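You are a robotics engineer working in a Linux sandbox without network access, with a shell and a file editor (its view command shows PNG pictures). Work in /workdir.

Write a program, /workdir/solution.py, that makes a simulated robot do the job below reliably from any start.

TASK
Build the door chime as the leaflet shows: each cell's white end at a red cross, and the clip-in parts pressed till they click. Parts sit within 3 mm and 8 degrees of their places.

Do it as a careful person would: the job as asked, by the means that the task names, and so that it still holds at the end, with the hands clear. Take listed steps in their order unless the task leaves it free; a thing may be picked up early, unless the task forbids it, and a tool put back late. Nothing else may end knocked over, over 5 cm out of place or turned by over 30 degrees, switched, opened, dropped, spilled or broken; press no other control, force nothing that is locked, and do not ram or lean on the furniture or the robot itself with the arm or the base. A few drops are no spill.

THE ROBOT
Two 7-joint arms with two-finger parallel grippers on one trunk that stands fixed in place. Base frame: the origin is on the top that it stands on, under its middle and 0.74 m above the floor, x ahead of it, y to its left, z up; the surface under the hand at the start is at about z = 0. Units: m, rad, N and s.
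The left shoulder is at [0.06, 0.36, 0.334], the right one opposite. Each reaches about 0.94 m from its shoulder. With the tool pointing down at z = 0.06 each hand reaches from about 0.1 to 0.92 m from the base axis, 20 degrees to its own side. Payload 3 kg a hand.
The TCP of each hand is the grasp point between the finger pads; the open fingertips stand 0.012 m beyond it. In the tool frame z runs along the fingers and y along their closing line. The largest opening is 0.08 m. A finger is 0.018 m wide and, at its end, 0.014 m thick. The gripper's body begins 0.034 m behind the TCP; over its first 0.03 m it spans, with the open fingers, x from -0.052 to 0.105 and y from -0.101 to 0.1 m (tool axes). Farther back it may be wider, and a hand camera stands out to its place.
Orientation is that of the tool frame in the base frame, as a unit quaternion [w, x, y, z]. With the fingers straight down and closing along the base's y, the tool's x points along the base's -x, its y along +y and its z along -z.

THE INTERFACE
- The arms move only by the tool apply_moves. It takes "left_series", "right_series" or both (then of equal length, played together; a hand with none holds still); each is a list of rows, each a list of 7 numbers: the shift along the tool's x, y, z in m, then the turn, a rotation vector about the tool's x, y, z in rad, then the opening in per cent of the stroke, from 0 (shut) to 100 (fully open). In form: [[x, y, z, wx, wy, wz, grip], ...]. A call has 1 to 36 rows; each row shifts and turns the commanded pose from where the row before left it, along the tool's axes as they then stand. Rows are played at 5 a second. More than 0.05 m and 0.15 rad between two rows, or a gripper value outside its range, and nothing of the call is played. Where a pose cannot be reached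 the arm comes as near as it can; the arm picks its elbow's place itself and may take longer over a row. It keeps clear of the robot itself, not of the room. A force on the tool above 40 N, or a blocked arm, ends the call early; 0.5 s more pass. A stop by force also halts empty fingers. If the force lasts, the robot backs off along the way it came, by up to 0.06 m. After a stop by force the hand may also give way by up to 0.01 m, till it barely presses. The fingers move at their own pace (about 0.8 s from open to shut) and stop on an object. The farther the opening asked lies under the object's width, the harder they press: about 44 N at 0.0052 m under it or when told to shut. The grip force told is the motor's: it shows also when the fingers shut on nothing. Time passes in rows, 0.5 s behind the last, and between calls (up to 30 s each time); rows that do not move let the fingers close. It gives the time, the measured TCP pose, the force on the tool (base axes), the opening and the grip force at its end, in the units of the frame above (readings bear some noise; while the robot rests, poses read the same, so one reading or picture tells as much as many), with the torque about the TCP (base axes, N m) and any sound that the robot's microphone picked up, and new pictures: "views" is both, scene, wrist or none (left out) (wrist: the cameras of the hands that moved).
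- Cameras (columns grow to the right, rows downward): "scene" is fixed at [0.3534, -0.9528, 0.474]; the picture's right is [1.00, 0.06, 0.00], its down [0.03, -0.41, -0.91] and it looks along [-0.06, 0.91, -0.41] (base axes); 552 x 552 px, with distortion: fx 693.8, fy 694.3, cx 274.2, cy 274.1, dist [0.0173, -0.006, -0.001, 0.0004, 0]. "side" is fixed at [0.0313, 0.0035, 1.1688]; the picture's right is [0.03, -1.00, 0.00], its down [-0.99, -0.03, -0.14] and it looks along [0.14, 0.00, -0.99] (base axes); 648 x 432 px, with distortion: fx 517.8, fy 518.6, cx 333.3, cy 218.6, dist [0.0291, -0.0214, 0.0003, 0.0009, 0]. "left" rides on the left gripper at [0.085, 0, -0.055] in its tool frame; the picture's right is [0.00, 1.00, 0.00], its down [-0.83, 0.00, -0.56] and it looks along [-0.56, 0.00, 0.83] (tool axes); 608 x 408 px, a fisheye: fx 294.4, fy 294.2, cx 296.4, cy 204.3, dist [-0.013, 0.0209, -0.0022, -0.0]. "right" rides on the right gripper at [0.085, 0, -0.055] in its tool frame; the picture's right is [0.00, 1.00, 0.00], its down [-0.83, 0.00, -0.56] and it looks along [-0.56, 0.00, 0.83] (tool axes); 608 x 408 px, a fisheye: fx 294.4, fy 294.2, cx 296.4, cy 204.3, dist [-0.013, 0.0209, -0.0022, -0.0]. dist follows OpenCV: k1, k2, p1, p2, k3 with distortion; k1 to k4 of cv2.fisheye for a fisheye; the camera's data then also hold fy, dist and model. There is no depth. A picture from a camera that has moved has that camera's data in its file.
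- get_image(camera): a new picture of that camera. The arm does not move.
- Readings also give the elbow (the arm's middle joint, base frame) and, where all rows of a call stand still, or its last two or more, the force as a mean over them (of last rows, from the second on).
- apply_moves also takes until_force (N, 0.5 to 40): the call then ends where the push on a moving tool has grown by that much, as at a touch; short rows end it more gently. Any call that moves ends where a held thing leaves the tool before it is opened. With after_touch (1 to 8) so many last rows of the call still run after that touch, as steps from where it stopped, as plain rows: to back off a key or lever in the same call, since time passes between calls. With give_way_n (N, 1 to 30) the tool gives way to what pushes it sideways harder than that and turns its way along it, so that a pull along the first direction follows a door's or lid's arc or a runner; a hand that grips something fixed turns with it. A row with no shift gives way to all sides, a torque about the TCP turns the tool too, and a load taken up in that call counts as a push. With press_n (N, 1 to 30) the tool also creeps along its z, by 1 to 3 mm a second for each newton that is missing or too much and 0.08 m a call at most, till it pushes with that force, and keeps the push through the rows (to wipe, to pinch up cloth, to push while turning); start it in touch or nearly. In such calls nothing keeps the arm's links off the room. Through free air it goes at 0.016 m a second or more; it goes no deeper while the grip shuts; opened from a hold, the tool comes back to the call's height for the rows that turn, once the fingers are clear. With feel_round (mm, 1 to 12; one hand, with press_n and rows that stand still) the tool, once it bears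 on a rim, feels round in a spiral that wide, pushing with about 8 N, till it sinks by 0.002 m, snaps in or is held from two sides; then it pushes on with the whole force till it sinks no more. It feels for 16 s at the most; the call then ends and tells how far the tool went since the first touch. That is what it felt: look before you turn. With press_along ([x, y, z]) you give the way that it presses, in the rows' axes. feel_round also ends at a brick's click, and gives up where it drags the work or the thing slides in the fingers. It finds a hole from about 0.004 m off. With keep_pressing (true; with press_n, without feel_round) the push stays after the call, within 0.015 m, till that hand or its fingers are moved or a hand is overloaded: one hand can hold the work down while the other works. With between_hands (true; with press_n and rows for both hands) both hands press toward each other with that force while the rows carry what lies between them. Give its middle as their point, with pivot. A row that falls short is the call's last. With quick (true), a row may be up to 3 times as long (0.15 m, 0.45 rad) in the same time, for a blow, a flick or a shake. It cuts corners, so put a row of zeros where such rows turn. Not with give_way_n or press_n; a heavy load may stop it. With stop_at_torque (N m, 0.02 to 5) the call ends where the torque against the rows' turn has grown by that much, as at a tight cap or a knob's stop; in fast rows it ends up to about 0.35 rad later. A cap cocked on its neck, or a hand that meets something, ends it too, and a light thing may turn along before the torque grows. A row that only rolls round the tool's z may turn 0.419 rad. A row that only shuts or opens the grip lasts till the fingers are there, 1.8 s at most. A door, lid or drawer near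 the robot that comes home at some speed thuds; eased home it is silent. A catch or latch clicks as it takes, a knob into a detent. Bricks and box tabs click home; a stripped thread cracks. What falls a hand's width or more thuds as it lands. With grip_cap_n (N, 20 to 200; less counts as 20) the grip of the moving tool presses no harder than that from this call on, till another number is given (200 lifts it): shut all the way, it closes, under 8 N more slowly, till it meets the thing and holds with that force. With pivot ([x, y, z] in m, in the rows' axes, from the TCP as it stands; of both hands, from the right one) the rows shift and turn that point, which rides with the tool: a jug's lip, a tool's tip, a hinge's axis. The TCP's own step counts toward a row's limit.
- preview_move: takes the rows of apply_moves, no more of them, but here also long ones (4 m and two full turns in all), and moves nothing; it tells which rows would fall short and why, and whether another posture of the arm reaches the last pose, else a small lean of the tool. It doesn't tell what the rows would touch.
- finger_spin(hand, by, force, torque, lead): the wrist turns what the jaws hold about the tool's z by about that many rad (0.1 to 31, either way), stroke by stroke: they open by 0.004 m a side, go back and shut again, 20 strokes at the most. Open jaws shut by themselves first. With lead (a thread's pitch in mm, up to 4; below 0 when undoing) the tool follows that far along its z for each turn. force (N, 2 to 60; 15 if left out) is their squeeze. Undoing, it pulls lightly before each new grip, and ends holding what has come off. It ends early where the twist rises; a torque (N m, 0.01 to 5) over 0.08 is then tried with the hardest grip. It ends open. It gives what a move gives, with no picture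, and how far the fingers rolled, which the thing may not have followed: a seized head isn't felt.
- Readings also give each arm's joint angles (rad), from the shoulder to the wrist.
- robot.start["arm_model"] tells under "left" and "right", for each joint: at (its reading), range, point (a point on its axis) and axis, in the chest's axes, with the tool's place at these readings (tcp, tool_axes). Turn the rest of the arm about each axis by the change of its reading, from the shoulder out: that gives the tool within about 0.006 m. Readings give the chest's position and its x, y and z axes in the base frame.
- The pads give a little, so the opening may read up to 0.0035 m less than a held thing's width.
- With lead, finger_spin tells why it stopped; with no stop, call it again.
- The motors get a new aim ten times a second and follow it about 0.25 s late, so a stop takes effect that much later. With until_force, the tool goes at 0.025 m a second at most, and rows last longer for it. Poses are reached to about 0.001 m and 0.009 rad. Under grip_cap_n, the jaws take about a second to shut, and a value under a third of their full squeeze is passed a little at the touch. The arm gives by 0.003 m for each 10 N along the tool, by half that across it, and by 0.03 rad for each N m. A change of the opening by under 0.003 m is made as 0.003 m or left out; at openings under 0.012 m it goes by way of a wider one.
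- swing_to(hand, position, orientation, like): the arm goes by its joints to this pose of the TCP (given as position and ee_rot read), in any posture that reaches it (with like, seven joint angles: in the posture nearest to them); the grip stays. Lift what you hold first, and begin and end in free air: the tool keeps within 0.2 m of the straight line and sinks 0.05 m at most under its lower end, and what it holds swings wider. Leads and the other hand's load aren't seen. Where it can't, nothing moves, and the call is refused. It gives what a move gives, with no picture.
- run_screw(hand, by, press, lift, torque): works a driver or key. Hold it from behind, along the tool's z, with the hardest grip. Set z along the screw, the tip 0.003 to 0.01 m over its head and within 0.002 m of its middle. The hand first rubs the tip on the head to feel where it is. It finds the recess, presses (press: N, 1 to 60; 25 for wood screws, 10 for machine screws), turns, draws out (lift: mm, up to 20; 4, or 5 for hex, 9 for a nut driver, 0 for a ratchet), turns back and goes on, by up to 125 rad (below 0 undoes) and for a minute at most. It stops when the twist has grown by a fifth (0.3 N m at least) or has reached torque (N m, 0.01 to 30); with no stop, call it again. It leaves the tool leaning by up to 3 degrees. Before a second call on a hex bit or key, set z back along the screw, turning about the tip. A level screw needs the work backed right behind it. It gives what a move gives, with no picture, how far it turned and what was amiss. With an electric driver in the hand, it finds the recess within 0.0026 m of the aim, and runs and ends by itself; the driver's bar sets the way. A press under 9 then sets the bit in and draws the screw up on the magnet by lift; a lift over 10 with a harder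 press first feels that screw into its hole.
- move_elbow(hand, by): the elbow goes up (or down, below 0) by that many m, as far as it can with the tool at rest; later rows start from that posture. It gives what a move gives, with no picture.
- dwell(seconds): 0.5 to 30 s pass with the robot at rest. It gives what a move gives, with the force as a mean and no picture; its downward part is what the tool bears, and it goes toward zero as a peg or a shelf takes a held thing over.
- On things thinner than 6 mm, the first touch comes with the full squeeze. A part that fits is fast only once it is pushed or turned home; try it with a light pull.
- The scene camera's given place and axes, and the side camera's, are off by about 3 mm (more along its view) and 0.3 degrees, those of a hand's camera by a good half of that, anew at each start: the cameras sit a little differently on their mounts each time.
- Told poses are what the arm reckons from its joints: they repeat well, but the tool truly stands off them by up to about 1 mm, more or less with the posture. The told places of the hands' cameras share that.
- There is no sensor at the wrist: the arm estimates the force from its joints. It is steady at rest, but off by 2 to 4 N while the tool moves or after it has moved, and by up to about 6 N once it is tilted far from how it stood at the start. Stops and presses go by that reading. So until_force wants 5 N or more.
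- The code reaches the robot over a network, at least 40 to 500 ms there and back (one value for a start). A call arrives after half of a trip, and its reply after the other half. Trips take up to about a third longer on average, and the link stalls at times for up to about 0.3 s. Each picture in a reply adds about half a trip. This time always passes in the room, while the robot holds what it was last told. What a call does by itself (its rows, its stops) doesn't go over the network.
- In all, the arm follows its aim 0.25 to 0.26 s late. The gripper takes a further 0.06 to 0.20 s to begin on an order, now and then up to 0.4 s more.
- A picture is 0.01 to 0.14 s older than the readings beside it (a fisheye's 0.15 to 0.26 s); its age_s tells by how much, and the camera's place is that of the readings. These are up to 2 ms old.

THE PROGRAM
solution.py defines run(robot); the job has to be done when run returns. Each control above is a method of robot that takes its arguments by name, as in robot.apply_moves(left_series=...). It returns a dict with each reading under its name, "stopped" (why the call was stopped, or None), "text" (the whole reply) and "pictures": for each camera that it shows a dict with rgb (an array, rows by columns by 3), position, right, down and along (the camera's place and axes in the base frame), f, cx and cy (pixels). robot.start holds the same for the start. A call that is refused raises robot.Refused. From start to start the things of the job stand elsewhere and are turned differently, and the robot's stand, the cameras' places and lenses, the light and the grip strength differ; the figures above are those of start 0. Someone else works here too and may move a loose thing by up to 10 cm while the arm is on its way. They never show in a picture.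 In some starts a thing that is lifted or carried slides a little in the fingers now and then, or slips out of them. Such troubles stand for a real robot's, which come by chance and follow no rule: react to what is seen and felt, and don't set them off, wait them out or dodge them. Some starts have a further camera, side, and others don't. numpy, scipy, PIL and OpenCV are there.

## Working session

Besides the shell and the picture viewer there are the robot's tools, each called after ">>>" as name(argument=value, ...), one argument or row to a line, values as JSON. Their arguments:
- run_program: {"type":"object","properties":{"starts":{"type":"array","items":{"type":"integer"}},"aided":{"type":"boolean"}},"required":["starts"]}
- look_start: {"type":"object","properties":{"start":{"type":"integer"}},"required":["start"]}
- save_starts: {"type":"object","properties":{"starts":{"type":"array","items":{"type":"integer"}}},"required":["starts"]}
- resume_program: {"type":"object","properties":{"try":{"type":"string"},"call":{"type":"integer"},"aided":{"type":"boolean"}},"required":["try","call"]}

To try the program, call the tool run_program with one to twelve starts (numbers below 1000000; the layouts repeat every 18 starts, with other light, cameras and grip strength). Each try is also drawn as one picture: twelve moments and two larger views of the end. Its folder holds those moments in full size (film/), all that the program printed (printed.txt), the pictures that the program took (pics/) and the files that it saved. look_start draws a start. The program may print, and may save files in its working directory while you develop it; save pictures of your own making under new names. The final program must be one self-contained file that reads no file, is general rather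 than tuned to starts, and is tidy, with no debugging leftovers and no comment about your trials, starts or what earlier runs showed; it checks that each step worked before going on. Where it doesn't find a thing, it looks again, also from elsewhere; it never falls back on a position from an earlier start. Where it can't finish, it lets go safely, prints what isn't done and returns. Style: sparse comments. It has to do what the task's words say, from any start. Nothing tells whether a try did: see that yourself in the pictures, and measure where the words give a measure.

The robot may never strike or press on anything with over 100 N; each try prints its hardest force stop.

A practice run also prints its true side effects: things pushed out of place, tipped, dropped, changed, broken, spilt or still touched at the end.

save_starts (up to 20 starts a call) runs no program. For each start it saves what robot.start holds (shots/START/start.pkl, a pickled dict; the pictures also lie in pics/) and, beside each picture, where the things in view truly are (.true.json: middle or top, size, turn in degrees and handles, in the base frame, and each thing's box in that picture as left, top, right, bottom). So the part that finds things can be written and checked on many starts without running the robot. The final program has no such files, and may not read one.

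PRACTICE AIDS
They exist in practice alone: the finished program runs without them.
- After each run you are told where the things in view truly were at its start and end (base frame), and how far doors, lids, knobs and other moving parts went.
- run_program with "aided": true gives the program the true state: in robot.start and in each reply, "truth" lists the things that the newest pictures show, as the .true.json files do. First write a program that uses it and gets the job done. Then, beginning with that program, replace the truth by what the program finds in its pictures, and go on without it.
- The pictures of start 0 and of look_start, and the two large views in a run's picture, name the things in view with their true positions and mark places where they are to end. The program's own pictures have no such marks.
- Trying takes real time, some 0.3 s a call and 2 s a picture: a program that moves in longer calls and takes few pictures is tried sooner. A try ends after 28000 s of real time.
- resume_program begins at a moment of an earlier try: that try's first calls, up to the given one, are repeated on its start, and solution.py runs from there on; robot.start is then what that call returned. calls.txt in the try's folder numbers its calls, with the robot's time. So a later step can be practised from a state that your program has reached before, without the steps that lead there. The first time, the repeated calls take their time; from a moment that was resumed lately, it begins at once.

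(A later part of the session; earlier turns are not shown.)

>>> run_program(
  starts=[102,103,104,105,106,107,108,109,110,111,112,113],
)

```text
start 102: the program ran to its end; ended at 1547 s after 592 calls; force stops 3, the hardest at 43 N; side effects: none; picture: runs/025_start102/film.png
truly, at the start (base frame, m): long tone bar middle [0.45, 0.205, 0.019], turned -90.0 degrees; short tone bar middle [0.5, 0.205, 0.019], turned -90.0 degrees; chime cell middle [0.472, -0.297, 0.017], turned 180.0 degrees; chime cell middle [0.472, -0.383, 0.017], turned 180.0 degrees; bar mount middle [0.335, 0.25, 0.008], turned 165.0 degrees; bar mount middle [0.251, 0.289, 0.008], turned -4.0 degrees; bar mount middle [0.546, 0.114, 0.008], turned -3.0 degrees; bar mount middle [0.4, 0.121, 0.008], turned -141.0 degrees; long resonator middle [0.514, 0.049, 0.01], turned -175.0 degrees; short resonator middle [0.271, 0.197, 0.01], turned -93.0 degrees; striker coil middle [0.59, -0.341, 0.012], turned -84.0 degrees; striker coil middle [0.389, -0.397, 0.012], turned 156.0 degrees; terminal block middle [0.517, -0.208, 0.007], turned -168.0 degrees; cell strap middle [0.549, -0.431, 0.006], turned 88.0 degrees; door chime leaflet middle [0.687, -0.077, 0.133], turned -94.0 degrees; chime back plate middle [0.345, -0.08, 0.022], turned -90.0 degrees
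truly, at the end (base frame, m): long tone bar middle [0.292, -0.081, 0.031], turned 91.0 degrees; short tone bar middle [0.392, -0.078, 0.031], turned 91.0 degrees; chime cell middle [0.364, -0.162, 0.02], turned -178.0 degrees; chime cell middle [0.321, -0.163, 0.02], turned 1.0 degrees; bar mount middle [0.393, -0.126, 0.019], turned -90.0 degrees; bar mount middle [0.391, -0.032, 0.019], turned 91.0 degrees; bar mount middle [0.291, -0.025, 0.019], turned 91.0 degrees; bar mount middle [0.293, -0.136, 0.019], turned -89.0 degrees; long resonator middle [0.265, -0.081, 0.024], turned -89.0 degrees; short resonator middle [0.418, -0.078, 0.024], turned -89.0 degrees; striker coil middle [0.341, -0.053, 0.024], turned -89.0 degrees; striker coil middle [0.341, -0.001, 0.024], turned -89.0 degrees; terminal block middle [0.342, -0.099, 0.018], turned 91.0 degrees; cell strap middle [0.343, -0.163, 0.04], turned -89.0 degrees
the right arm stopped: stopped in row 18 (right hand): the held thing left the tool; the commanded pose is now the measured one; trying again
the right arm stopped: stopped in row 6 (right hand): the held thing left the tool; the commanded pose is now the measured one; trying again
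the right arm stopped: stopped in row 1 (right hand): the held thing left the tool; the commanded pose is now the measured one; trying again
the right arm stopped: stopped in row 6 (right hand): the held thing left the tool; the commanded pose is now the measured one; trying again
the terminal block is not where it was; trying again
the cell has slid in the fingers; trying again
the strap is not where it was; trying again
the strap is not where it was; trying again
the right arm stopped: stopped in row 13 (right hand): the held thing left the tool; the commanded pose is now the measured one; trying again
the left arm stopped: stopped in row 5 (left hand): the held thing left the tool; the commanded pose is now the measured one; trying again
the right arm stopped: stopped (right hand): the held thing left the tool; the commanded pose is now the measured one; trying again
the long resonator did not come along; trying again
the short resonator has slipped out of the fingers; trying again
The door chime is built.

start 103: the program ran to its end; ended at 1277 s after 490 calls; force stops 4, the hardest at 44 N; side effects: none; picture: runs/025_start103/film.png
truly, at the start (base frame, m): long tone bar middle [0.45, 0.205, 0.019], turned -90.0 degrees; short tone bar middle [0.5, 0.205, 0.019], turned -90.0 degrees; chime cell middle [0.472, -0.297, 0.017], turned 180.0 degrees; chime cell middle [0.472, -0.383, 0.017], turned 180.0 degrees; bar mount middle [0.33, 0.239, 0.008], turned -97.0 degrees; bar mount middle [0.555, 0.266, 0.008], turned -16.0 degrees; bar mount middle [0.401, 0.317, 0.008], turned 155.0 degrees; bar mount middle [0.587, 0.152, 0.008], turned 143.0 degrees; long resonator middle [0.334, 0.109, 0.01], turned 26.0 degrees; short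 resonator middle [0.243, 0.269, 0.01], turned -60.0 degrees; striker coil middle [0.426, -0.567, 0.012], turned -154.0 degrees; striker coil middle [0.505, -0.109, 0.012], turned -138.0 degrees; terminal block middle [0.376, -0.412, 0.007], turned 175.0 degrees; cell strap middle [0.551, -0.395, 0.006], turned 113.0 degrees; door chime leaflet middle [0.664, -0.105, 0.133], turned -91.0 degrees; tape measure middle [0.72, -0.66, 0.033], turned -75.0 degrees
truly, at the end (base frame, m): long tone bar middle [0.296, -0.081, 0.031], turned 90.0 degrees; short tone bar middle [0.396, -0.08, 0.031], turned 90.0 degrees; chime cell middle [0.368, -0.163, 0.02], turned -180.0 degrees; chime cell middle [0.324, -0.162, 0.02], turned 0.0 degrees; bar mount middle [0.396, -0.127, 0.019], turned -90.0 degrees; bar mount middle [0.296, -0.135, 0.019], turned -90.0 degrees; bar mount middle [0.296, -0.025, 0.019], turned 90.0 degrees; bar mount middle [0.396, -0.033, 0.019], turned -90.0 degrees; long resonator middle [0.269, -0.08, 0.024], turned 90.0 degrees; short resonator middle [0.422, -0.08, 0.024], turned 90.0 degrees; striker coil middle [0.346, -0.001, 0.024], turned -90.0 degrees; striker coil middle [0.346, -0.053, 0.024], turned -90.0 degrees; terminal block middle [0.346, -0.099, 0.018], turned -90.0 degrees; cell strap middle [0.346, -0.163, 0.04], turned -90.0 degrees
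the strap is not where it was; trying again
the right arm stopped: stopped (right hand): the held thing left the tool; the commanded pose is now the measured one; trying again
the short resonator did not come along; trying again
the bar mount has slid in the fingers; trying again
the right arm stopped: stopped in row 8 (right hand): the held thing left the tool; the commanded pose is now the measured one; trying again
the short tone bar did not come along; trying again
The door chime is built.

start 104: the program ran to its end; ended at 1213 s after 455 calls; force stops 2, the hardest at 46 N; side effects: none; picture: runs/025_start104/film.png
truly, at the start (base frame, m): long tone bar middle [0.45, 0.305, 0.019], turned -90.0 degrees; short tone bar middle [0.5, 0.305, 0.019], turned -90.0 degrees; chime cell middle [0.472, -0.197, 0.017], turned 180.0 degrees; chime cell middle [0.472, -0.283, 0.017], turned 180.0 degrees; bar mount middle [0.511, 0.099, 0.008], turned 35.0 degrees; bar mount middle [0.234, 0.18, 0.008], turned 8.0 degrees; bar mount middle [0.248, 0.317, 0.008], turned -178.0 degrees; bar mount middle [0.3, 0.326, 0.008], turned -134.0 degrees; long resonator middle [0.633, 0.331, 0.01], turned -48.0 degrees; short resonator middle [0.34, 0.246, 0.01], turned 71.0 degrees; striker coil middle [0.384, -0.31, 0.012], turned 108.0 degrees; striker coil middle [0.565, -0.321, 0.012], turned 26.0 degrees; terminal block middle [0.153, -0.091, 0.007], turned -148.0 degrees; cell strap middle [0.553, -0.007, 0.006], turned 167.0 degrees; door chime leaflet middle [0.698, 0.05, 0.133], turned -93.0 degrees; chime back plate middle [0.345, 0.02, 0.022], turned -90.0 degrees
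truly, at the end (base frame, m): long tone bar middle [0.295, 0.017, 0.031], turned 90.0 degrees; short tone bar middle [0.395, 0.018, 0.031], turned 90.0 degrees; chime cell middle [0.324, -0.065, 0.02], turned 1.0 degrees; chime cell middle [0.367, -0.066, 0.02], turned -180.0 degrees; bar mount middle [0.295, 0.073, 0.019], turned 90.0 degrees; bar mount middle [0.295, -0.037, 0.019], turned -90.0 degrees; bar mount middle [0.395, -0.029, 0.019], turned -90.0 degrees; bar mount middle [0.395, 0.065, 0.019], turned -90.0 degrees; long resonator middle [0.269, 0.018, 0.024], turned -90.0 degrees; short resonator middle [0.422, 0.018, 0.024], turned 90.0 degrees; striker coil middle [0.345, 0.045, 0.024], turned -90.0 degrees; striker coil middle [0.345, 0.097, 0.024], turned -90.0 degrees; terminal block middle [0.345, -0.001, 0.018], turned -90.0 degrees; cell strap middle [0.345, -0.065, 0.04], turned -90.0 degrees
the cell does not go into its place; trying again
the right arm stopped: stopped in row 18 (right hand): the held thing left the tool; the commanded pose is now the measured one; trying again
the left arm stopped: stopped in row 13 (left hand): the held thing left the tool; the commanded pose is now the measured one; trying again
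the bar mount has slid in the fingers; trying again
The door chime is built.

start 105: the program ran to its end; ended at 1076 s after 390 calls; force stops 0; side effects: none; picture: runs/025_start105/film.png
truly, at the start (base frame, m): long tone bar middle [0.45, 0.305, 0.019], turned -90.0 degrees; short tone bar middle [0.5, 0.305, 0.019], turned -90.0 degrees; chime cell middle [0.472, -0.197, 0.017], turned 180.0 degrees; chime cell middle [0.472, -0.283, 0.017], turned 180.0 degrees; bar mount middle [0.532, 0.201, 0.008], turned -19.0 degrees; bar mount middle [0.362, 0.238, 0.008], turned 90.0 degrees; bar mount middle [0.664, 0.246, 0.008], turned 154.0 degrees; bar mount middle [0.398, 0.194, 0.008], turned 146.0 degrees; long resonator middle [0.271, 0.317, 0.01], turned 64.0 degrees; short resonator middle [0.366, 0.337, 0.01], turned 115.0 degrees; striker coil middle [0.62, -0.296, 0.012], turned 141.0 degrees; striker coil middle [0.518, -0.08, 0.012], turned 143.0 degrees; terminal block middle [0.396, -0.276, 0.007], turned -92.0 degrees; cell strap middle [0.382, -0.402, 0.006], turned -73.0 degrees; door chime leaflet middle [0.686, -0.023, 0.133], turned -92.0 degrees; chime back plate middle [0.345, 0.02, 0.022], turned -90.0 degrees
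truly, at the end (base frame, m): long tone bar middle [0.293, 0.02, 0.031], turned 90.0 degrees; short tone bar middle [0.393, 0.02, 0.031], turned 90.0 degrees; chime cell middle [0.322, -0.063, 0.02], turned 0.0 degrees; chime cell middle [0.366, -0.063, 0.02], turned -180.0 degrees; bar mount middle [0.293, 0.075, 0.019], turned 90.0 degrees; bar mount middle [0.393, -0.027, 0.019], turned -90.0 degrees; bar mount middle [0.393, 0.067, 0.019], turned -90.0 degrees; bar mount middle [0.293, -0.035, 0.019], turned -90.0 degrees; long resonator middle [0.267, 0.02, 0.024], turned -90.0 degrees; short resonator middle [0.42, 0.02, 0.024], turned -90.0 degrees; striker coil middle [0.343, 0.047, 0.024], turned -90.0 degrees; striker coil middle [0.343, 0.099, 0.024], turned -90.0 degrees; terminal block middle [0.343, 0.001, 0.018], turned -90.0 degrees; cell strap middle [0.344, -0.063, 0.04], turned 90.0 degrees
The door chime is built.

start 106: the program ran to its end; ended at 860 s after 345 calls; force stops 0; side effects: none; picture: runs/025_start106/film.png
truly, at the start (base frame, m): long tone bar middle [0.4, 0.255, 0.019], turned -90.0 degrees; short tone bar middle [0.45, 0.255, 0.019], turned -90.0 degrees; chime cell middle [0.422, -0.247, 0.017], turned 180.0 degrees; chime cell middle [0.422, -0.333, 0.017], turned 180.0 degrees; bar mount middle [0.162, 0.202, 0.008], turned 41.0 degrees; bar mount middle [0.447, 0.07, 0.008], turned -76.0 degrees; bar mount middle [0.355, 0.358, 0.008], turned -14.0 degrees; bar mount middle [0.145, 0.251, 0.008], turned 71.0 degrees; long resonator middle [0.279, 0.289, 0.01], turned 115.0 degrees; short resonator middle [0.185, 0.144, 0.01], turned 10.0 degrees; striker coil middle [0.099, -0.159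, 0.012], turned -38.0 degrees; striker coil middle [0.315, -0.408, 0.012], turned -157.0 degrees; terminal block middle [0.442, -0.153, 0.007], turned -114.0 degrees; cell strap middle [0.27, -0.254, 0.006], turned -61.0 degrees; door chime leaflet middle [0.643, -0.062, 0.133], turned -90.0 degrees; chime back plate middle [0.295, -0.03, 0.022], turned -90.0 degrees
truly, at the end (base frame, m): long tone bar middle [0.4, 0.255, 0.019], turned -90.0 degrees; short tone bar middle [0.45, 0.255, 0.019], turned -90.0 degrees; chime cell middle [0.318, -0.113, 0.02], turned -180.0 degrees; chime cell middle [0.275, -0.113, 0.02], turned 0.0 degrees; bar mount middle [0.162, 0.202, 0.008], turned 41.0 degrees; bar mount middle [0.447, 0.07, 0.008], turned -76.0 degrees; bar mount middle [0.355, 0.358, 0.008], turned -14.0 degrees; bar mount middle [0.145, 0.251, 0.008], turned 71.0 degrees; long resonator middle [0.547, -0.632, 0.017], turned -60.0 degrees; short resonator middle [0.185, 0.144, 0.01], turned 10.0 degrees; striker coil middle [0.296, -0.003, 0.024], turned -90.0 degrees; striker coil middle [0.296, 0.049, 0.024], turned -90.0 degrees; terminal block middle [0.296, -0.049, 0.018], turned 90.0 degrees; cell strap middle [0.296, -0.113, 0.04], turned 90.0 degrees
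the right arm stopped: stopped in row 21 (right hand): the held thing left the tool; the commanded pose is now the measured one; trying again
the terminal block has slid in the fingers; trying again
the strap is not where it was; trying again
the long resonator is not where it was; trying again
the long resonator did not come along; trying again
the right arm stopped: stopped in row 9 (right hand): the held thing left the tool; the commanded pose is now the measured one; trying again
the long resonator met something on its way down; trying again
no way to bring the long resonator to its place; trying again
no way to bring the long resonator to its place; trying again
no way to bring the long resonator to its place; trying again
no way to bring the long resonator to its place; trying again
no way to bring the long resonator to its place; trying again
no way to bring the long resonator to its place; trying again
no way to bring the long resonator to its place; trying again
no way to bring the long resonator to its place; trying again
no way to bring the long resonator to its place; trying again
no way to bring the long resonator to its place; trying again
no way to bring the long resonator to its place; trying again
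Stopped, as no way to bring the long resonator to its place. Not fitted: long resonator, short resonator, bar mount, bar mount, bar mount, bar mount, long tone bar, short tone bar.

start 107: the program ran to its end; ended at 1014 s after 351 calls; force stops 0; side effects: none; picture: runs/025_start107/film.png
truly, at the start (base frame, m): long tone bar middle [0.45, 0.255, 0.019], turned -90.0 degrees; short tone bar middle [0.5, 0.255, 0.019], turned -90.0 degrees; chime cell middle [0.472, -0.247, 0.017], turned 180.0 degrees; chime cell middle [0.472, -0.333, 0.017], turned 180.0 degrees; bar mount middle [0.543, 0.303, 0.008], turned -70.0 degrees; bar mount middle [0.165, 0.006, 0.008], turned -46.0 degrees; bar mount middle [0.217, 0.203, 0.008], turned -25.0 degrees; bar mount middle [0.55, 0.124, 0.008], turned 58.0 degrees; long resonator middle [0.53, -0.003, 0.01], turned 31.0 degrees; short resonator middle [0.339, 0.165, 0.01], turned 18.0 degrees; striker coil middle [0.582, -0.379, 0.012], turned 37.0 degrees; striker coil middle [0.607, -0.263, 0.012], turned 73.0 degrees; terminal block middle [0.5, -0.151, 0.007], turned -70.0 degrees; cell strap middle [0.207, -0.296, 0.006], turned 26.0 degrees; door chime leaflet middle [0.701, -0.008, 0.133], turned -91.0 degrees; chime back plate middle [0.345, -0.03, 0.022], turned -90.0 degrees
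truly, at the end (base frame, m): long tone bar middle [0.295, -0.03, 0.031], turned 90.0 degrees; short tone bar middle [0.395, -0.029, 0.031], turned 90.0 degrees; chime cell middle [0.367, -0.112, 0.02], turned -180.0 degrees; chime cell middle [0.323, -0.112, 0.02], turned 0.0 degrees; bar mount middle [0.295, -0.085, 0.019], turned -90.0 degrees; bar mount middle [0.295, 0.026, 0.019], turned 90.0 degrees; bar mount middle [0.395, 0.018, 0.019], turned -90.0 degrees; bar mount middle [0.395, -0.076, 0.019], turned -90.0 degrees; long resonator middle [0.269, -0.029, 0.024], turned -90.0 degrees; short resonator middle [0.422, -0.029, 0.024], turned -90.0 degrees; striker coil middle [0.345, 0.05, 0.024], turned -90.0 degrees; striker coil middle [0.345, -0.002, 0.024], turned -90.0 degrees; terminal block middle [0.345, -0.048, 0.018], turned -90.0 degrees; cell strap middle [0.345, -0.112, 0.04], turned -90.0 degrees
The door chime is built.

start 108: the program ran to its end; ended at 1088 s after 440 calls; force stops 1, the hardest at 40 N; side effects: none; picture: runs/025_start108/film.png
truly, at the start (base frame, m): long tone bar middle [0.35, 0.305, 0.019], turned -90.0 degrees; short tone bar middle [0.4, 0.305, 0.019], turned -90.0 degrees; chime cell middle [0.372, -0.197, 0.017], turned 180.0 degrees; chime cell middle [0.372, -0.283, 0.017], turned 180.0 degrees; bar mount middle [0.381, 0.185, 0.008], turned 45.0 degrees; bar mount middle [0.293, 0.22, 0.008], turned -30.0 degrees; bar mount middle [0.207, 0.31, 0.008], turned -2.0 degrees; bar mount middle [0.232, 0.41, 0.008], turned 13.0 degrees; long resonator middle [0.43, 0.043, 0.01], turned -103.0 degrees; short resonator middle [0.113, 0.238, 0.01], turned -137.0 degrees; striker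 coil middle [0.44, -0.204, 0.012], turned 7.0 degrees; striker coil middle [0.249, -0.404, 0.012], turned 33.0 degrees; terminal block middle [0.148, -0.245, 0.007], turned -36.0 degrees; cell strap middle [0.235, -0.233, 0.006], turned 124.0 degrees; door chime leaflet middle [0.591, 0.02, 0.133], turned -92.0 degrees; chime back plate middle [0.245, 0.02, 0.022], turned -90.0 degrees
truly, at the end (base frame, m): long tone bar middle [0.196, 0.022, 0.031], turned 90.0 degrees; short tone bar middle [0.296, 0.021, 0.031], turned 90.0 degrees; chime cell middle [0.267, -0.063, 0.02], turned -180.0 degrees; chime cell middle [0.226, -0.062, 0.02], turned 1.0 degrees; bar mount middle [0.196, -0.034, 0.019], turned -90.0 degrees; bar mount middle [0.196, 0.076, 0.019], turned 90.0 degrees; bar mount middle [0.296, -0.026, 0.019], turned -90.0 degrees; bar mount middle [0.296, 0.068, 0.019], turned -90.0 degrees; long resonator middle [0.17, 0.021, 0.024], turned -90.0 degrees; short resonator middle [0.323, 0.021, 0.024], turned -90.0 degrees; striker coil middle [0.246, 0.1, 0.024], turned -90.0 degrees; striker coil middle [0.246, 0.048, 0.024], turned -90.0 degrees; terminal block middle [0.246, 0.002, 0.018], turned -90.0 degrees; cell strap middle [0.246, -0.062, 0.04], turned -90.0 degrees
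the strap is not where it was; trying again
the bar mount is not where it was; trying again
The door chime is built.

start 109: the program ran to its end; ended at 1387 s after 563 calls; force stops 0; side effects: none; picture: runs/025_start109/film.png
truly, at the start (base frame, m): long tone bar middle [0.45, 0.505, 0.019], turned -90.0 degrees; short tone bar middle [0.5, 0.505, 0.019], turned -90.0 degrees; chime cell middle [0.472, 0.003, 0.017], turned 180.0 degrees; chime cell middle [0.472, -0.083, 0.017], turned 180.0 degrees; bar mount middle [0.617, 0.47, 0.008], turned 116.0 degrees; bar mount middle [0.418, 0.39, 0.008], turned 108.0 degrees; bar mount middle [0.526, 0.345, 0.008], turned 12.0 degrees; bar mount middle [0.268, 0.639, 0.008], turned -66.0 degrees; long resonator middle [0.272, 0.53, 0.01], turned -141.0 degrees; short resonator middle [0.388, 0.467, 0.01], turned -111.0 degrees; striker coil middle [0.407, -0.128, 0.012], turned -13.0 degrees; striker coil middle [0.351, 0.005, 0.012], turned -35.0 degrees; terminal block middle [0.21, -0.228, 0.007], turned -37.0 degrees; cell strap middle [0.555, -0.081, 0.006], turned -86.0 degrees; door chime leaflet middle [0.679, 0.173, 0.133], turned -89.0 degrees; chime back plate middle [0.345, 0.22, 0.022], turned -90.0 degrees
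truly, at the end (base frame, m): long tone bar middle [0.296, 0.219, 0.031], turned 90.0 degrees; short tone bar middle [0.396, 0.22, 0.031], turned 89.0 degrees; chime cell middle [0.367, 0.136, 0.02], turned 180.0 degrees; chime cell middle [0.324, 0.137, 0.02], turned -1.0 degrees; bar mount middle [0.396, 0.266, 0.019], turned -90.0 degrees; bar mount middle [0.296, 0.275, 0.019], turned -91.0 degrees; bar mount middle [0.295, 0.165, 0.019], turned 89.0 degrees; bar mount middle [0.395, 0.172, 0.019], turned -90.0 degrees; long resonator middle [0.269, 0.22, 0.024], turned -91.0 degrees; short resonator middle [0.422, 0.219, 0.024], turned -91.0 degrees; striker coil middle [0.346, 0.299, 0.024], turned -90.0 degrees; striker coil middle [0.346, 0.247, 0.024], turned -90.0 degrees; terminal block middle [0.346, 0.201, 0.018], turned -90.0 degrees; cell strap middle [0.345, 0.137, 0.04], turned 90.0 degrees
the left arm stopped: stopped (left hand): the held thing left the tool; the commanded pose is now the measured one; trying again
the strap has slid in the fingers; trying again
the left arm stopped: stopped in row 17 (left hand): the held thing left the tool; the commanded pose is now the measured one; trying again
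the strap did not come along; trying again
the strap is not where it was; trying again
the short resonator met something on its way down; trying again
the bar mount does not go into its place; trying again
the bar mount has slid in the fingers; trying again
The door chime is built.

start 110: the program ran to its end; ended at 1226 s after 466 calls; force stops 1, the hardest at 43 N; side effects: none; picture: runs/025_start110/film.png
truly, at the start (base frame, m): long tone bar middle [0.4, 0.155, 0.019], turned -90.0 degrees; short tone bar middle [0.45, 0.155, 0.019], turned -90.0 degrees; chime cell middle [0.422, -0.347, 0.017], turned 180.0 degrees; chime cell middle [0.422, -0.433, 0.017], turned 180.0 degrees; bar mount middle [0.119, -0.118, 0.008], turned 34.0 degrees; bar mount middle [0.451, -0.093, 0.008], turned 30.0 degrees; bar mount middle [0.338, 0.134, 0.008], turned 177.0 degrees; bar mount middle [0.295, 0.129, 0.008], turned -52.0 degrees; long resonator middle [0.177, 0.066, 0.01], turned -23.0 degrees; short resonator middle [0.146, 0.243, 0.01], turned -169.0 degrees; striker coil middle [0.471, -0.222, 0.012], turned 41.0 degrees; striker coil middle [0.319, -0.421, 0.012], turned -114.0 degrees; terminal block middle [0.333, -0.503, 0.007], turned -16.0 degrees; cell strap middle [0.467, -0.487, 0.006], turned -89.0 degrees; door chime leaflet middle [0.646, -0.132, 0.133], turned -87.0 degrees; chime back plate middle [0.295, -0.13, 0.022], turned -90.0 degrees
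truly, at the end (base frame, m): long tone bar middle [0.246, -0.134, 0.031], turned 90.0 degrees; short tone bar middle [0.346, -0.133, 0.031], turned 90.0 degrees; chime cell middle [0.275, -0.217, 0.02], turned 0.0 degrees; chime cell middle [0.318, -0.217, 0.02], turned 180.0 degrees; bar mount middle [0.346, -0.087, 0.019], turned -90.0 degrees; bar mount middle [0.246, -0.189, 0.019], turned -90.0 degrees; bar mount middle [0.346, -0.18, 0.019], turned -90.0 degrees; bar mount middle [0.246, -0.078, 0.019], turned 90.0 degrees; long resonator middle [0.219, -0.134, 0.024], turned -90.0 degrees; short resonator middle [0.372, -0.133, 0.024], turned -90.0 degrees; striker coil middle [0.296, -0.054, 0.024], turned -90.0 degrees; striker coil middle [0.296, -0.106, 0.024], turned -90.0 degrees; terminal block middle [0.296, -0.152, 0.018], turned -90.0 degrees; cell strap middle [0.296, -0.216, 0.04], turned 90.0 degrees
The door chime is built.

start 111: the program ran to its end; ended at 1285 s after 506 calls; force stops 1, the hardest at 43 N; side effects: none; picture: runs/025_start111/film.png
truly, at the start (base frame, m): long tone bar middle [0.45, 0.305, 0.019], turned -90.0 degrees; short tone bar middle [0.5, 0.305, 0.019], turned -90.0 degrees; chime cell middle [0.472, -0.197, 0.017], turned 180.0 degrees; chime cell middle [0.472, -0.283, 0.017], turned 180.0 degrees; bar mount middle [0.127, 0.261, 0.008], turned -29.0 degrees; bar mount middle [0.491, 0.091, 0.008], turned -169.0 degrees; bar mount middle [0.253, 0.226, 0.008], turned 150.0 degrees; bar mount middle [0.491, 0.181, 0.008], turned 109.0 degrees; long resonator middle [0.516, 0.013, 0.01], turned 173.0 degrees; short resonator middle [0.387, 0.312, 0.01], turned 122.0 degrees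; striker coil middle [0.379, -0.423, 0.012], turned -95.0 degrees; striker coil middle [0.295, -0.282, 0.012], turned 150.0 degrees; terminal block middle [0.376, -0.36, 0.007], turned -102.0 degrees; cell strap middle [0.309, -0.184, 0.006], turned -89.0 degrees; door chime leaflet middle [0.696, 0.052, 0.133], turned -90.0 degrees; chime back plate middle [0.345, 0.02, 0.022], turned -90.0 degrees
truly, at the end (base frame, m): long tone bar middle [0.294, 0.017, 0.031], turned 90.0 degrees; short tone bar middle [0.394, 0.017, 0.031], turned 90.0 degrees; chime cell middle [0.324, -0.065, 0.02], turned 0.0 degrees; chime cell middle [0.365, -0.066, 0.02], turned 180.0 degrees; bar mount middle [0.394, 0.064, 0.019], turned -90.0 degrees; bar mount middle [0.294, 0.073, 0.019], turned 90.0 degrees; bar mount middle [0.294, -0.038, 0.019], turned -90.0 degrees; bar mount middle [0.394, -0.03, 0.019], turned -90.0 degrees; long resonator middle [0.268, 0.018, 0.024], turned -91.0 degrees; short resonator middle [0.421, 0.017, 0.024], turned -90.0 degrees; striker coil middle [0.344, 0.096, 0.024], turned -90.0 degrees; striker coil middle [0.344, 0.044, 0.024], turned -90.0 degrees; terminal block middle [0.344, -0.002, 0.018], turned -90.0 degrees; cell strap middle [0.344, -0.066, 0.04], turned 90.0 degrees
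the coil is not where it was; trying again
the cell does not go into its place; trying again
the fingers met something on their way to the bar mount; trying again
no way to bring the bar mount to its place; trying again
the bar mount is not where it was; trying again
The door chime is built.

start 112: the program ran to its end; ended at 1067 s after 383 calls; force stops 1, the hardest at 42 N; side effects: none; picture: runs/025_start112/film.png
truly, at the start (base frame, m): long tone bar middle [0.45, 0.305, 0.019], turned -90.0 degrees; short tone bar middle [0.5, 0.305, 0.019], turned -90.0 degrees; chime cell middle [0.472, -0.197, 0.017], turned 180.0 degrees; chime cell middle [0.472, -0.283, 0.017], turned 180.0 degrees; bar mount middle [0.221, 0.345, 0.008], turned -92.0 degrees; bar mount middle [0.57, 0.258, 0.008], turned -90.0 degrees; bar mount middle [0.51, 0.084, 0.008], turned 43.0 degrees; bar mount middle [0.278, 0.19, 0.008], turned -163.0 degrees; long resonator middle [0.358, 0.392, 0.01], turned 165.0 degrees; short resonator middle [0.601, 0.323, 0.01], turned 104.0 degrees; striker coil middle [0.333, -0.215, 0.012], turned -62.0 degrees; striker coil middle [0.215, -0.37, 0.012], turned 2.0 degrees; terminal block middle [0.355, -0.413, 0.007], turned 111.0 degrees; cell strap middle [0.529, -0.159, 0.006], turned -168.0 degrees; door chime leaflet middle [0.68, -0.039, 0.133], turned -88.0 degrees; tape measure middle [0.72, -0.56, 0.033], turned -75.0 degrees
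truly, at the end (base frame, m): long tone bar middle [0.294, 0.019, 0.031], turned 90.0 degrees; short tone bar middle [0.394, 0.02, 0.031], turned 90.0 degrees; chime cell middle [0.322, -0.063, 0.02], turned 0.0 degrees; chime cell middle [0.366, -0.065, 0.02], turned 180.0 degrees; bar mount middle [0.394, 0.066, 0.019], turned -90.0 degrees; bar mount middle [0.294, -0.036, 0.019], turned 90.0 degrees; bar mount middle [0.294, 0.074, 0.019], turned 90.0 degrees; bar mount middle [0.394, -0.028, 0.019], turned -90.0 degrees; long resonator middle [0.268, 0.019, 0.024], turned -90.0 degrees; short resonator middle [0.421, 0.019, 0.024], turned -90.0 degrees; striker coil middle [0.344, 0.098, 0.024], turned -90.0 degrees; striker coil middle [0.344, 0.046, 0.024], turned -90.0 degrees; terminal block middle [0.344, 0.0, 0.018], turned -90.0 degrees; cell strap middle [0.344, -0.064, 0.04], turned 90.0 degrees
the cell has slid in the fingers; trying again
the bar mount has slid in the fingers; trying again
The door chime is built.

start 113: the program ran to its end; ended at 106 s after 37 calls; force stops 0; side effects: none; picture: runs/025_start113/film.png
truly, at the start (base frame, m): long tone bar middle [0.45, 0.505, 0.019], turned -90.0 degrees; short tone bar middle [0.5, 0.505, 0.019], turned -90.0 degrees; chime cell middle [0.472, 0.003, 0.017], turned 180.0 degrees; chime cell middle [0.472, -0.083, 0.017], turned 180.0 degrees; bar mount middle [0.507, 0.209, 0.008], turned -58.0 degrees; bar mount middle [0.399, 0.571, 0.008], turned -9.0 degrees; bar mount middle [0.499, 0.296, 0.008], turned 168.0 degrees; bar mount middle [0.56, 0.542, 0.008], turned 41.0 degrees; long resonator middle [0.154, 0.536, 0.01], turned -91.0 degrees; short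 resonator middle [0.285, 0.444, 0.01], turned -143.0 degrees; striker coil middle [0.146, 0.124, 0.012], turned 138.0 degrees; striker coil middle [0.498, -0.219, 0.012], turned -170.0 degrees; terminal block middle [0.53, -0.099, 0.007], turned -112.0 degrees; cell strap middle [0.395, -0.173, 0.006], turned 49.0 degrees; door chime leaflet middle [0.684, 0.138, 0.133], turned -93.0 degrees; chime back plate middle [0.345, 0.22, 0.022], turned -90.0 degrees
truly, at the end (base frame, m): long tone bar middle [0.45, 0.505, 0.019], turned -90.0 degrees; short tone bar middle [0.5, 0.505, 0.019], turned -90.0 degrees; chime cell middle [0.472, 0.003, 0.017], turned 180.0 degrees; chime cell middle [0.472, -0.083, 0.017], turned 180.0 degrees; bar mount middle [0.507, 0.209, 0.008], turned -58.0 degrees; bar mount middle [0.399, 0.571, 0.008], turned -9.0 degrees; bar mount middle [0.499, 0.296, 0.008], turned 168.0 degrees; bar mount middle [0.56, 0.542, 0.008], turned 41.0 degrees; long resonator middle [0.154, 0.536, 0.01], turned -91.0 degrees; short resonator middle [0.285, 0.444, 0.01], turned -143.0 degrees; striker coil middle [0.146, 0.124, 0.012], turned 138.0 degrees; striker coil middle [0.498, -0.219, 0.012], turned -170.0 degrees; terminal block middle [0.53, -0.099, 0.007], turned -112.0 degrees; cell strap middle [0.395, -0.173, 0.006], turned 49.0 degrees
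Stopped, as the back plate or the leaflet is not to be seen. Not fitted: coil, coil, terminal block, cell, cell, strap, long resonator, short resonator, bar mount, bar mount, bar mount, bar mount, long tone bar, short tone bar.
```

```bash
cd /workdir; cat /tmp/o2.txt | tail -60; wc -l src/*; ls runs | tail -15
```

```text
[6 dms 5] the coil has slid in the fingers; trying again
[6 dms 5] the right arm stopped: the held thing left the tool; trying again
[6 dms 5] the long resonator is not where it was; trying again
[6 dms 5] The door chime is built.
[6 dms 5] RESULT 6 dms 5 seated 14 clock 1451 real 155 {'preview': 8, 'again': 5, 'COLLISION': 1, 'FALL': 2, 'MOVED': 4, 'SLIDE': 7, '[v': 154}
[8 d 6] the right arm stopped: the held thing left the tool; trying again
[8 d 6] the right arm stopped: the held thing left the tool; trying again
[8 d 6] The door chime is built.
[8 d 6] RESULT 8 d 6 seated 14 clock 1249 real 117 {'again': 2, 'COLLISION': 1, 'FALL': 2, '[v': 128}
[9 dm 7] the coil has slipped out of the fingers; trying again
[9 dm 7] the short resonator is not where it was; trying again
[9 dm 7] the bar mount is not where it was; trying again
[9 dm 7] the bar mount is not where it was; trying again
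[9 dm 7] the left arm stopped: the held thing left the tool; trying again
[9 dm 7] The door chime is built.
[9 dm 7] RESULT 9 dm 7 seated 14 clock 1152 real 109 {'again': 5, 'FALL': 2, 'MOVED': 4, '[v': 129}
[10 ds 8] the right arm stopped: the held thing left the tool; trying again
[10 ds 8] The door chime is built.
[10 ds 8] RESULT 10 ds 8 seated 14 clock 1209 real 131 {'again': 1, 'COLLISION': 1, 'FALL': 1, 'SLIDE': 5, '[v': 123}
[11 d 9] the right arm stopped: the held thing left the tool; trying again
[11 d 9] the right arm stopped: the held thing left the tool; trying again
[11 d 9] the left arm stopped: the held thing left the tool; trying again
[11 d 9] the left arm stopped: the held thing left the tool; trying again
[11 d 9] The door chime is built.
[11 d 9] RESULT 11 d 9 seated 14 clock 1090 real 98 {'again': 4, 'FALL': 4, '[v': 125}
[13 dm 10] the right arm stopped: the held thing left the tool; trying again
[13 dm 10] the bar mount is not where it was; trying again
[13 dm 10] the fingers did not get the bar mount; trying again
[13 dm 10] The door chime is built.
[13 dm 10] RESULT 13 dm 10 seated 14 clock 1126 real 91 {'preview': 1, 'again': 3, 'FALL': 1, 'MOVED': 2, '[v': 126}
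[14 d 11] the right arm stopped: the held thing left the tool; trying again
[14 d 11] The door chime is built.
[14 d 11] RESULT 14 d 11 seated 14 clock 979 real 90 {'preview': 5, 'again': 1, 'FALL': 1, '[v': 116}
[15 ds 12] the right arm stopped: the held thing left the tool; trying again
[15 ds 12] the left arm stopped: the held thing left the tool; trying again
[15 ds 12] the bar mount has slid in the fingers; trying again
[15 ds 12] the left arm stopped: the held thing left the tool; trying again
[15 ds 12] the left arm stopped: the held thing left the tool; trying again
[15 ds 12] The door chime is built.
[15 ds 12] RESULT 15 ds 12 seated 14 clock 1212 real 112 {'again': 5, 'FALL': 5, 'SLIDE': 7, '[v': 145}
[16 d 13] the left arm stopped: the held thing left the tool; trying again
[16 d 13] the strap is not home; trying again
[16 d 13] no way for the right arm; trying again
[16 d 13] no way for the right arm; trying again
[16 d 13] no way for the right arm; trying again
[16 d 13] The door chime is built.
[16 d 13] RESULT 16 d 13 seated 14 clock 1365 real 111 {'no way': 6, 'preview': 64, 'again': 5, 'COLLISION': 1, 'FALL': 2, '[v': 133}
[17 dmp 14] the coil is not where it was; trying again
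[17 dmp 14] the coil is not where it was; trying again
[17 dmp 14] the back plate is not where it was; trying again
[17 dmp 14] the fingers did not get the coil; trying again
[17 dmp 14] the coil has slipped out of the fingers; trying again
[17 dmp 14] the short resonator is not where it was; trying again
[17 dmp 14] the bar mount is not where it was; trying again
[17 dmp 14] the bar mount is not where it was; trying again
[17 dmp 14] the fingers did not get the bar mount; trying again
[17 dmp 14] the bar mount is not where it was; trying again
[17 dmp 14] the bar mount is not where it was; trying again
[17 dmp 14] The door chime is built.
[17 dmp 14] RESULT 17 dmp 14 seated 14 clock 1320 real 123 {'preview': 1, 'again': 11, 'FALL': 1, 'MOVED': 11, '[v': 155}
   133 src/a_geom.py
   124 src/b_models.py
   239 src/c_view.py
   117 src/c_wfind.py
   228 src/c_xchart.py
    86 src/d_arm.py
   119 src/e_room.py
   294 src/f_move.py
   111 src/g_grips.py
   210 src/h_bench.py
   118 src/i_plan.py
   552 src/j_work.py
  2331 total
024_start97
024_start98
024_start99
025_start102
025_start103
025_start104
025_start105
025_start106
025_start107
025_start108
025_start109
025_start110
025_start111
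025_start112
025_start113
```

```bash
cd /workdir; cat src/c_xchart.py
```

```text
# ---------------------------------------------------------------- the table from above

# The mix of red, green and blue in which a bar's top edge stands out from wood.
GLINTS = {SHORT_BAR: (-0.47, 0, 1), LONG_BAR: (-0.1, 1.4, -1.5)}
# The same for its broad face, in log colour.
SHEENS = {SHORT_BAR: (-1, 0, 1), LONG_BAR: (-2, 3.8, -1)}


def gather(views, images, points, scene=()):
    """What each view's image has at a grid of points, and whether the view shows them."""
    values, shown = [], []
    for view, image in zip(views, images):
        near = np.linalg.norm(points - view.pose[:3, 3], axis=-1) < 0.72
        pixels = np.full(near.shape + (2,), -9, np.float32)
        pixels[near] = view.project(points[near])
        values.append(cv2.remap(image.astype(np.float32), pixels, None, cv2.INTER_LINEAR))
        shown.append(cv2.remap(view.expected(list(scene)), pixels, None, cv2.INTER_NEAREST) != UNKNOWN)
    return np.array(values), np.array(shown)


def averaged(values, shown):
    return (np.sum(values * shown, 0) / np.maximum(shown.sum(0), 1)).astype(np.float32)


def bare(views, points, scene=()):
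    """Whether some view sees the table's wood at the points, and whether any view shows them."""
    wood, shown = gather(views, [view.wood for view in views], points, scene)
    return np.any((wood > 0.5) & shown, 0), shown.any(0)


class Chart:
    """A square in the x-y plane of a pose, in cells of that size."""

    def __init__(self, pose, half, cell):
        self.pose, self.cell, self.middle = pose, cell, round(half / cell)
        cells = np.indices(2 * [2 * self.middle + 1]).transpose(1, 2, 0)
        self.offsets, self.points = (cells - self.middle) * cell, self.places(cells)

    def places(self, cells, yaw=0.0):
        return apply(self.pose, (cells - self.middle) * self.cell @ yawed(yaw).T[:2])

    def morph(self, mask, operation, width):
        disc = cv2.getStructuringElement(cv2.MORPH_ELLIPSE, 2 * [round(width / self.cell / 2) * 2 + 1])
        return cv2.morphologyEx(mask.astype(np.uint8), operation, disc) > 0

    def over(self, values, x, y):
        """For each cell, the mean over a rectangle (mm) beside it."""
        spans = np.array([x, y]) * MM / self.cell
        size = np.round(np.ptp(spans, axis=1) / 2 - 0.01).astype(int) * 2 + 1
        return np.roll(cv2.blur(values, size[::-1].tolist(), borderType=cv2.BORDER_CONSTANT), -np.round(spans.mean(1)).astype(int), (0, 1))

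    def search(self, layers, score, yaws):
        """The best score of a pattern in the layers, and the pose at which it gets it."""
        found = []
        for yaw in np.radians(yaws):
            turn = cv2.getRotationMatrix2D((self.middle, self.middle), -yaw / DEG, 1)
            scores = score(*(cv2.warpAffine(layer.astype(np.float32), turn, layer.shape) for layer in layers))
            cell = np.array(np.unravel_index(scores.argmax(), scores.shape))
            found.append((scores.max(), frame(self.places(cell, yaw), self.pose[:3, :3] @ yawed(yaw))))
        return max(found, key=lambda option: option[0])


def table_chart(height=0.0):
    return Chart(frame((0.35, 0, height)), 0.9, 2 * MM)


def find_plate(views):
    """Finds the mat's green border, then the plate on it; its pockets tell which way round it lies."""
    chart = table_chart()

    def border(mat):
        return sum(chart.over(mat, about(140), about(6, 99 * side)) + chart.over(mat, about(10, 131 * side), about(105)) for side in (1, -1))
    green = averaged(*gather(views, [view.paints == MAT for view in views], chart.points))
    score, pose = chart.search([green], border, np.arange(0, 180, 3))
    views = sorted(views, key=lambda view: np.linalg.norm(view.pose[:3, 3] - pose[:3, 3]))[:4]
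    fits = [fit(views, PLATE, pose @ frame(PLATE_TOP * EZ, yawed(turn)), [], ON_TABLE, (8, 4, 2)) for turn in (0, np.pi)]
    pose, quality = max(fits, key=lambda option: option[1])
    return pose if score > 1.4 and quality > 0.35 else None


def find_moved_plate(view, pose):
    """The pose near the given one at which the plate's outline holds the most white, with the least white round it."""
    chart = Chart(pose, 0.28, 2 * MM)

    def outline(white):
        return 1.6 * chart.over(white, about(120), about(92)) - chart.over(white, about(134), about(103))
    return chart.search([averaged(*gather([view], [view.paints == WHITE], chart.points))], outline, np.arange(-60, 61, 3))[1]


def find_leaflet(views):
    """Finds the leaflet's foot: a wide patch without wood that is pale along its front."""
    chart = table_chart()
    wood, _ = bare(views, chart.points)
    pale = averaged(*gather(views, [view.paints == WHITE for view in views], chart.points))

    def foot(wood, pale):
        sides = sum(chart.over(wood, about(9, 219 * side), (1, 30)) - chart.over(wood, about(9, 201 * side), (1, 30)) for side in (1, -1))
        return chart.over(pale - wood, about(209), (1, 15)) + chart.over(wood, about(209), (-15, -1)) + sides / 4
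    score, pose = chart.search([wood, pale], foot, np.arange(-120, -60))
    return pose if score > 1.3 else None


def find_clutter(chart, strange):
    """A box around each patch of strange cells, somewhat higher than it is wide."""
    boxes = []
    count, labels = cv2.connectedComponents(chart.morph(strange, cv2.MORPH_OPEN, 0.016).astype(np.uint8))
    for label in range(1, count):
        middle, size, angle = cv2.minAreaRect(chart.points[labels == label][:, :2].astype(np.float32))
        half = np.array(size) / 2 + 4 * MM
        boxes.append(Boxes.around([((*-half, 0), (*half, min(3 * half.min(), 0.15)))], frame((*middle, 0), yawed(angle * DEG))))
    return boxes


def under_top(kind):
    """A bar's pose in the frame of its upper edge."""
    return frame(-2 * kind.centre)


def find_line(views, images, kind, chart, yaws, scene, allowed, pattern):
    """The best score of a pattern along a bar's length, and where that is. pattern(values, along) scores each cell."""
    def scores(values, known):
        clear = chart.over(known, about(1), about(4 + 3 * chart.cell / MM)) > 0.99
        return pattern(values, lambda rise: chart.over((np.tanh(np.maximum(rise, 0)) - 0.25) * clear, about(kind.body[0] / MM), about(0.5)) / 0.75)
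    values, shown = gather(views, images, chart.points, scene)
    inside = np.linalg.norm(chart.offsets, axis=-1) < (chart.middle - 2) * chart.cell
    return chart.search([averaged(values, shown), shown.any(0) & allowed & inside], scores, yaws)


def find_top(views, kind, chart, yaws, scene, allowed):
    """Finds the upper edge of a standing bar in the chart's plane."""
    def ridge(glint, along):
        beside = np.maximum(*(chart.over(glint, about(0.5), about(1, (3 + 3 * chart.cell / MM) * side)) for side in (1, -1)))
        return along((chart.over(glint, about(0.5), about(1)) - beside) / 20)
    return find_line(views, [view.image @ GLINTS[kind] for view in views], kind, chart, yaws, scene, allowed, ridge)


def find_face(view, kind, chart, yaws, scene, allowed, side=0):
    """Finds the broad face of a bar in the chart's plane, or its border on one side."""
    def borders(sheen, along):
        band = 1 + 2.5 * chart.cell / MM
        fall = (chart.over(sheen, about(0.5), (-band, 0)) - chart.over(sheen, about(0.5), (0, band))) / 0.16
        if side:
            return along(side * fall)
        upper, lower, halves = along(fall), along(-fall), range(round(0.005 / chart.cell), round(0.017 / chart.cell))
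        return np.max([np.minimum(np.roll(upper, -half, 1), np.roll(lower, half + odd, 1)) for half in halves for odd in (0, 1)], 0)
    sheen = np.clip(np.log((np.maximum(view.image, 0) + 14) / (SHADES[WOOD, 0] + 14)) @ SHEENS[kind], -0.15, 0.7)
    sheen[cv2.dilate(np.uint8(view.paints == MAT), np.ones((3, 3), np.uint8)) > 0] = 0
    return find_line([view], [sheen], kind, chart, yaws, scene, allowed, borders)


def sight_plane(camera, line):
    """The normal of the plane through a camera and a frame's x axis."""
    return unit(np.cross(line[:3, 0], line[:3, 3] - camera[:3, 3]))


def levelled_about(place, along):
    """The frame with that x axis whose y axis is level."""
    level = unit(np.cross(EZ, along))
    return frame(place, np.c_[along, level, np.cross(along, level)])


def crossed(views, lines):
    """The ends of a line from what the views make of it: where their planes of sight cross."""
    origins, lines = np.array([view.pose[:3, 3] for view in views]), np.array(lines)
    normals = np.array([sight_plane(view.pose, line) for view, line in zip(views, lines)])
    if np.linalg.norm(np.cross(normals, normals[0]), axis=1).max() < 0.3:
        return None
    ends = lines[:, :3, 3].mean(0) + np.outer((-0.08, 0.08), lines[:, :3, 0].mean(0))
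    return ends + (np.sum(normals * origins, 1) - ends @ normals.T) @ normals @ np.linalg.inv(normals.T @ normals + 0.003 * np.eye(3))


def spot_bar(view, kind, near, scene, allowed):
    """The score and the rough place and heading of what looks most like a bar that lies near a place."""
    chart, yaws = Chart(frame((*near[:2], 0.02)), 0.22, 1.5 * MM), np.arange(0, 180, 2)
    options = find_top([view], kind, chart, yaws, scene, allowed(chart.points)), find_face(view, kind, chart, yaws, scene, allowed(chart.points))
    return max(options, key=lambda option: option[0])


def measure_bar(views, kind, middle, scene, lying):
    """Measures a bar, from about that frame at its middle, by its face or by its upper edge; gives the score and its pose."""
    for turn, step, reach in ((12, 1, 0.045), (2, 0.25, 0.02)):
        chart, yaws = Chart(middle, 0.135, 0.6 * MM), np.arange(-turn, turn + 0.1, step)
        near, edges, scores = np.abs(chart.offsets[..., 1]) < reach + 0.012 * lying, [], []
        for side in (1, -1) if lying else (0,):
            found = [(view, *(find_face(view, kind, chart, yaws, scene, near, side) if lying else find_top([view], kind, chart, yaws, scene, near)))
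                     for view in views]
            found = [option for option in found if option[1] > 0.25]
            edges.append(crossed([view for view, _, _ in found], [line for _, _, line in found]) if found else None)
            scores += [score for _, score, _ in found]
        if any(edge is None for edge in edges):
            return 0.0, None
        ends = np.mean(edges, 0)
        middle = levelled_about(ends.mean(0), unit(ends[1] - ends[0]))
    if not lying:
        return np.mean(scores), middle @ under_top(kind)
    _, wide, high = (edges[0] - edges[1]).mean(0) @ middle[:3, :3]
    pose = middle @ frame(axes=rot(np.arctan(-wide / high) * EX)) @ frame(-kind.centre)
    return np.mean(scores) * (0.02 < np.hypot(wide, high) < 0.032), pose


def face_up(kind, pose):
    """The same bar's pose with its y and z axes pointing up rather than down."""
    for axis in (1, 2):
        if pose[2, axis] < 0:
            pose = pose @ frame(kind.centre, rot(np.pi * np.eye(3)[3 - axis])) @ frame(-kind.centre)
    return pose


def flattened(kind, pose):
    """A bar's pose once it is rolled flat about its length."""
    return levelled_about(apply(pose, kind.centre), pose[:3, 0]) @ frame(axes=rot(np.pi / 2 * EX)) @ frame(-kind.centre)


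def bar_pose(views, kind, middle, scene):
    """The pose of a bar that lies or stands about that frame at its middle, or None."""
    score, pose = max((measure_bar(views, kind, middle, scene, lying) for lying in (True, False)), key=lambda option: option[0])
    note('   measured', score, pose is not None and (apply(pose, kind.centre), pose[2, 0] / DEG, pose[2, 2]))
    if score < 0.57:
        return None
    if pose[2, 2] < 0.3:
        pose = flattened(kind, pose)
        fitted, quality = fit(views, kind.shape, pose, scene, (8 * MM, 6 * MM, 8 * MM, FIXED, 0.2, 0.2), axes=pose[:3, :3])
        pose = fitted if quality > 0.4 else pose
    if apply(pose, kind.shape.corners)[:, 2].max() < 7 * MM:
        return kind.resting(EY, np.arctan2(pose[1, 0], pose[0, 0]), apply(pose, kind.centre))
    return face_up(kind, pose)
```

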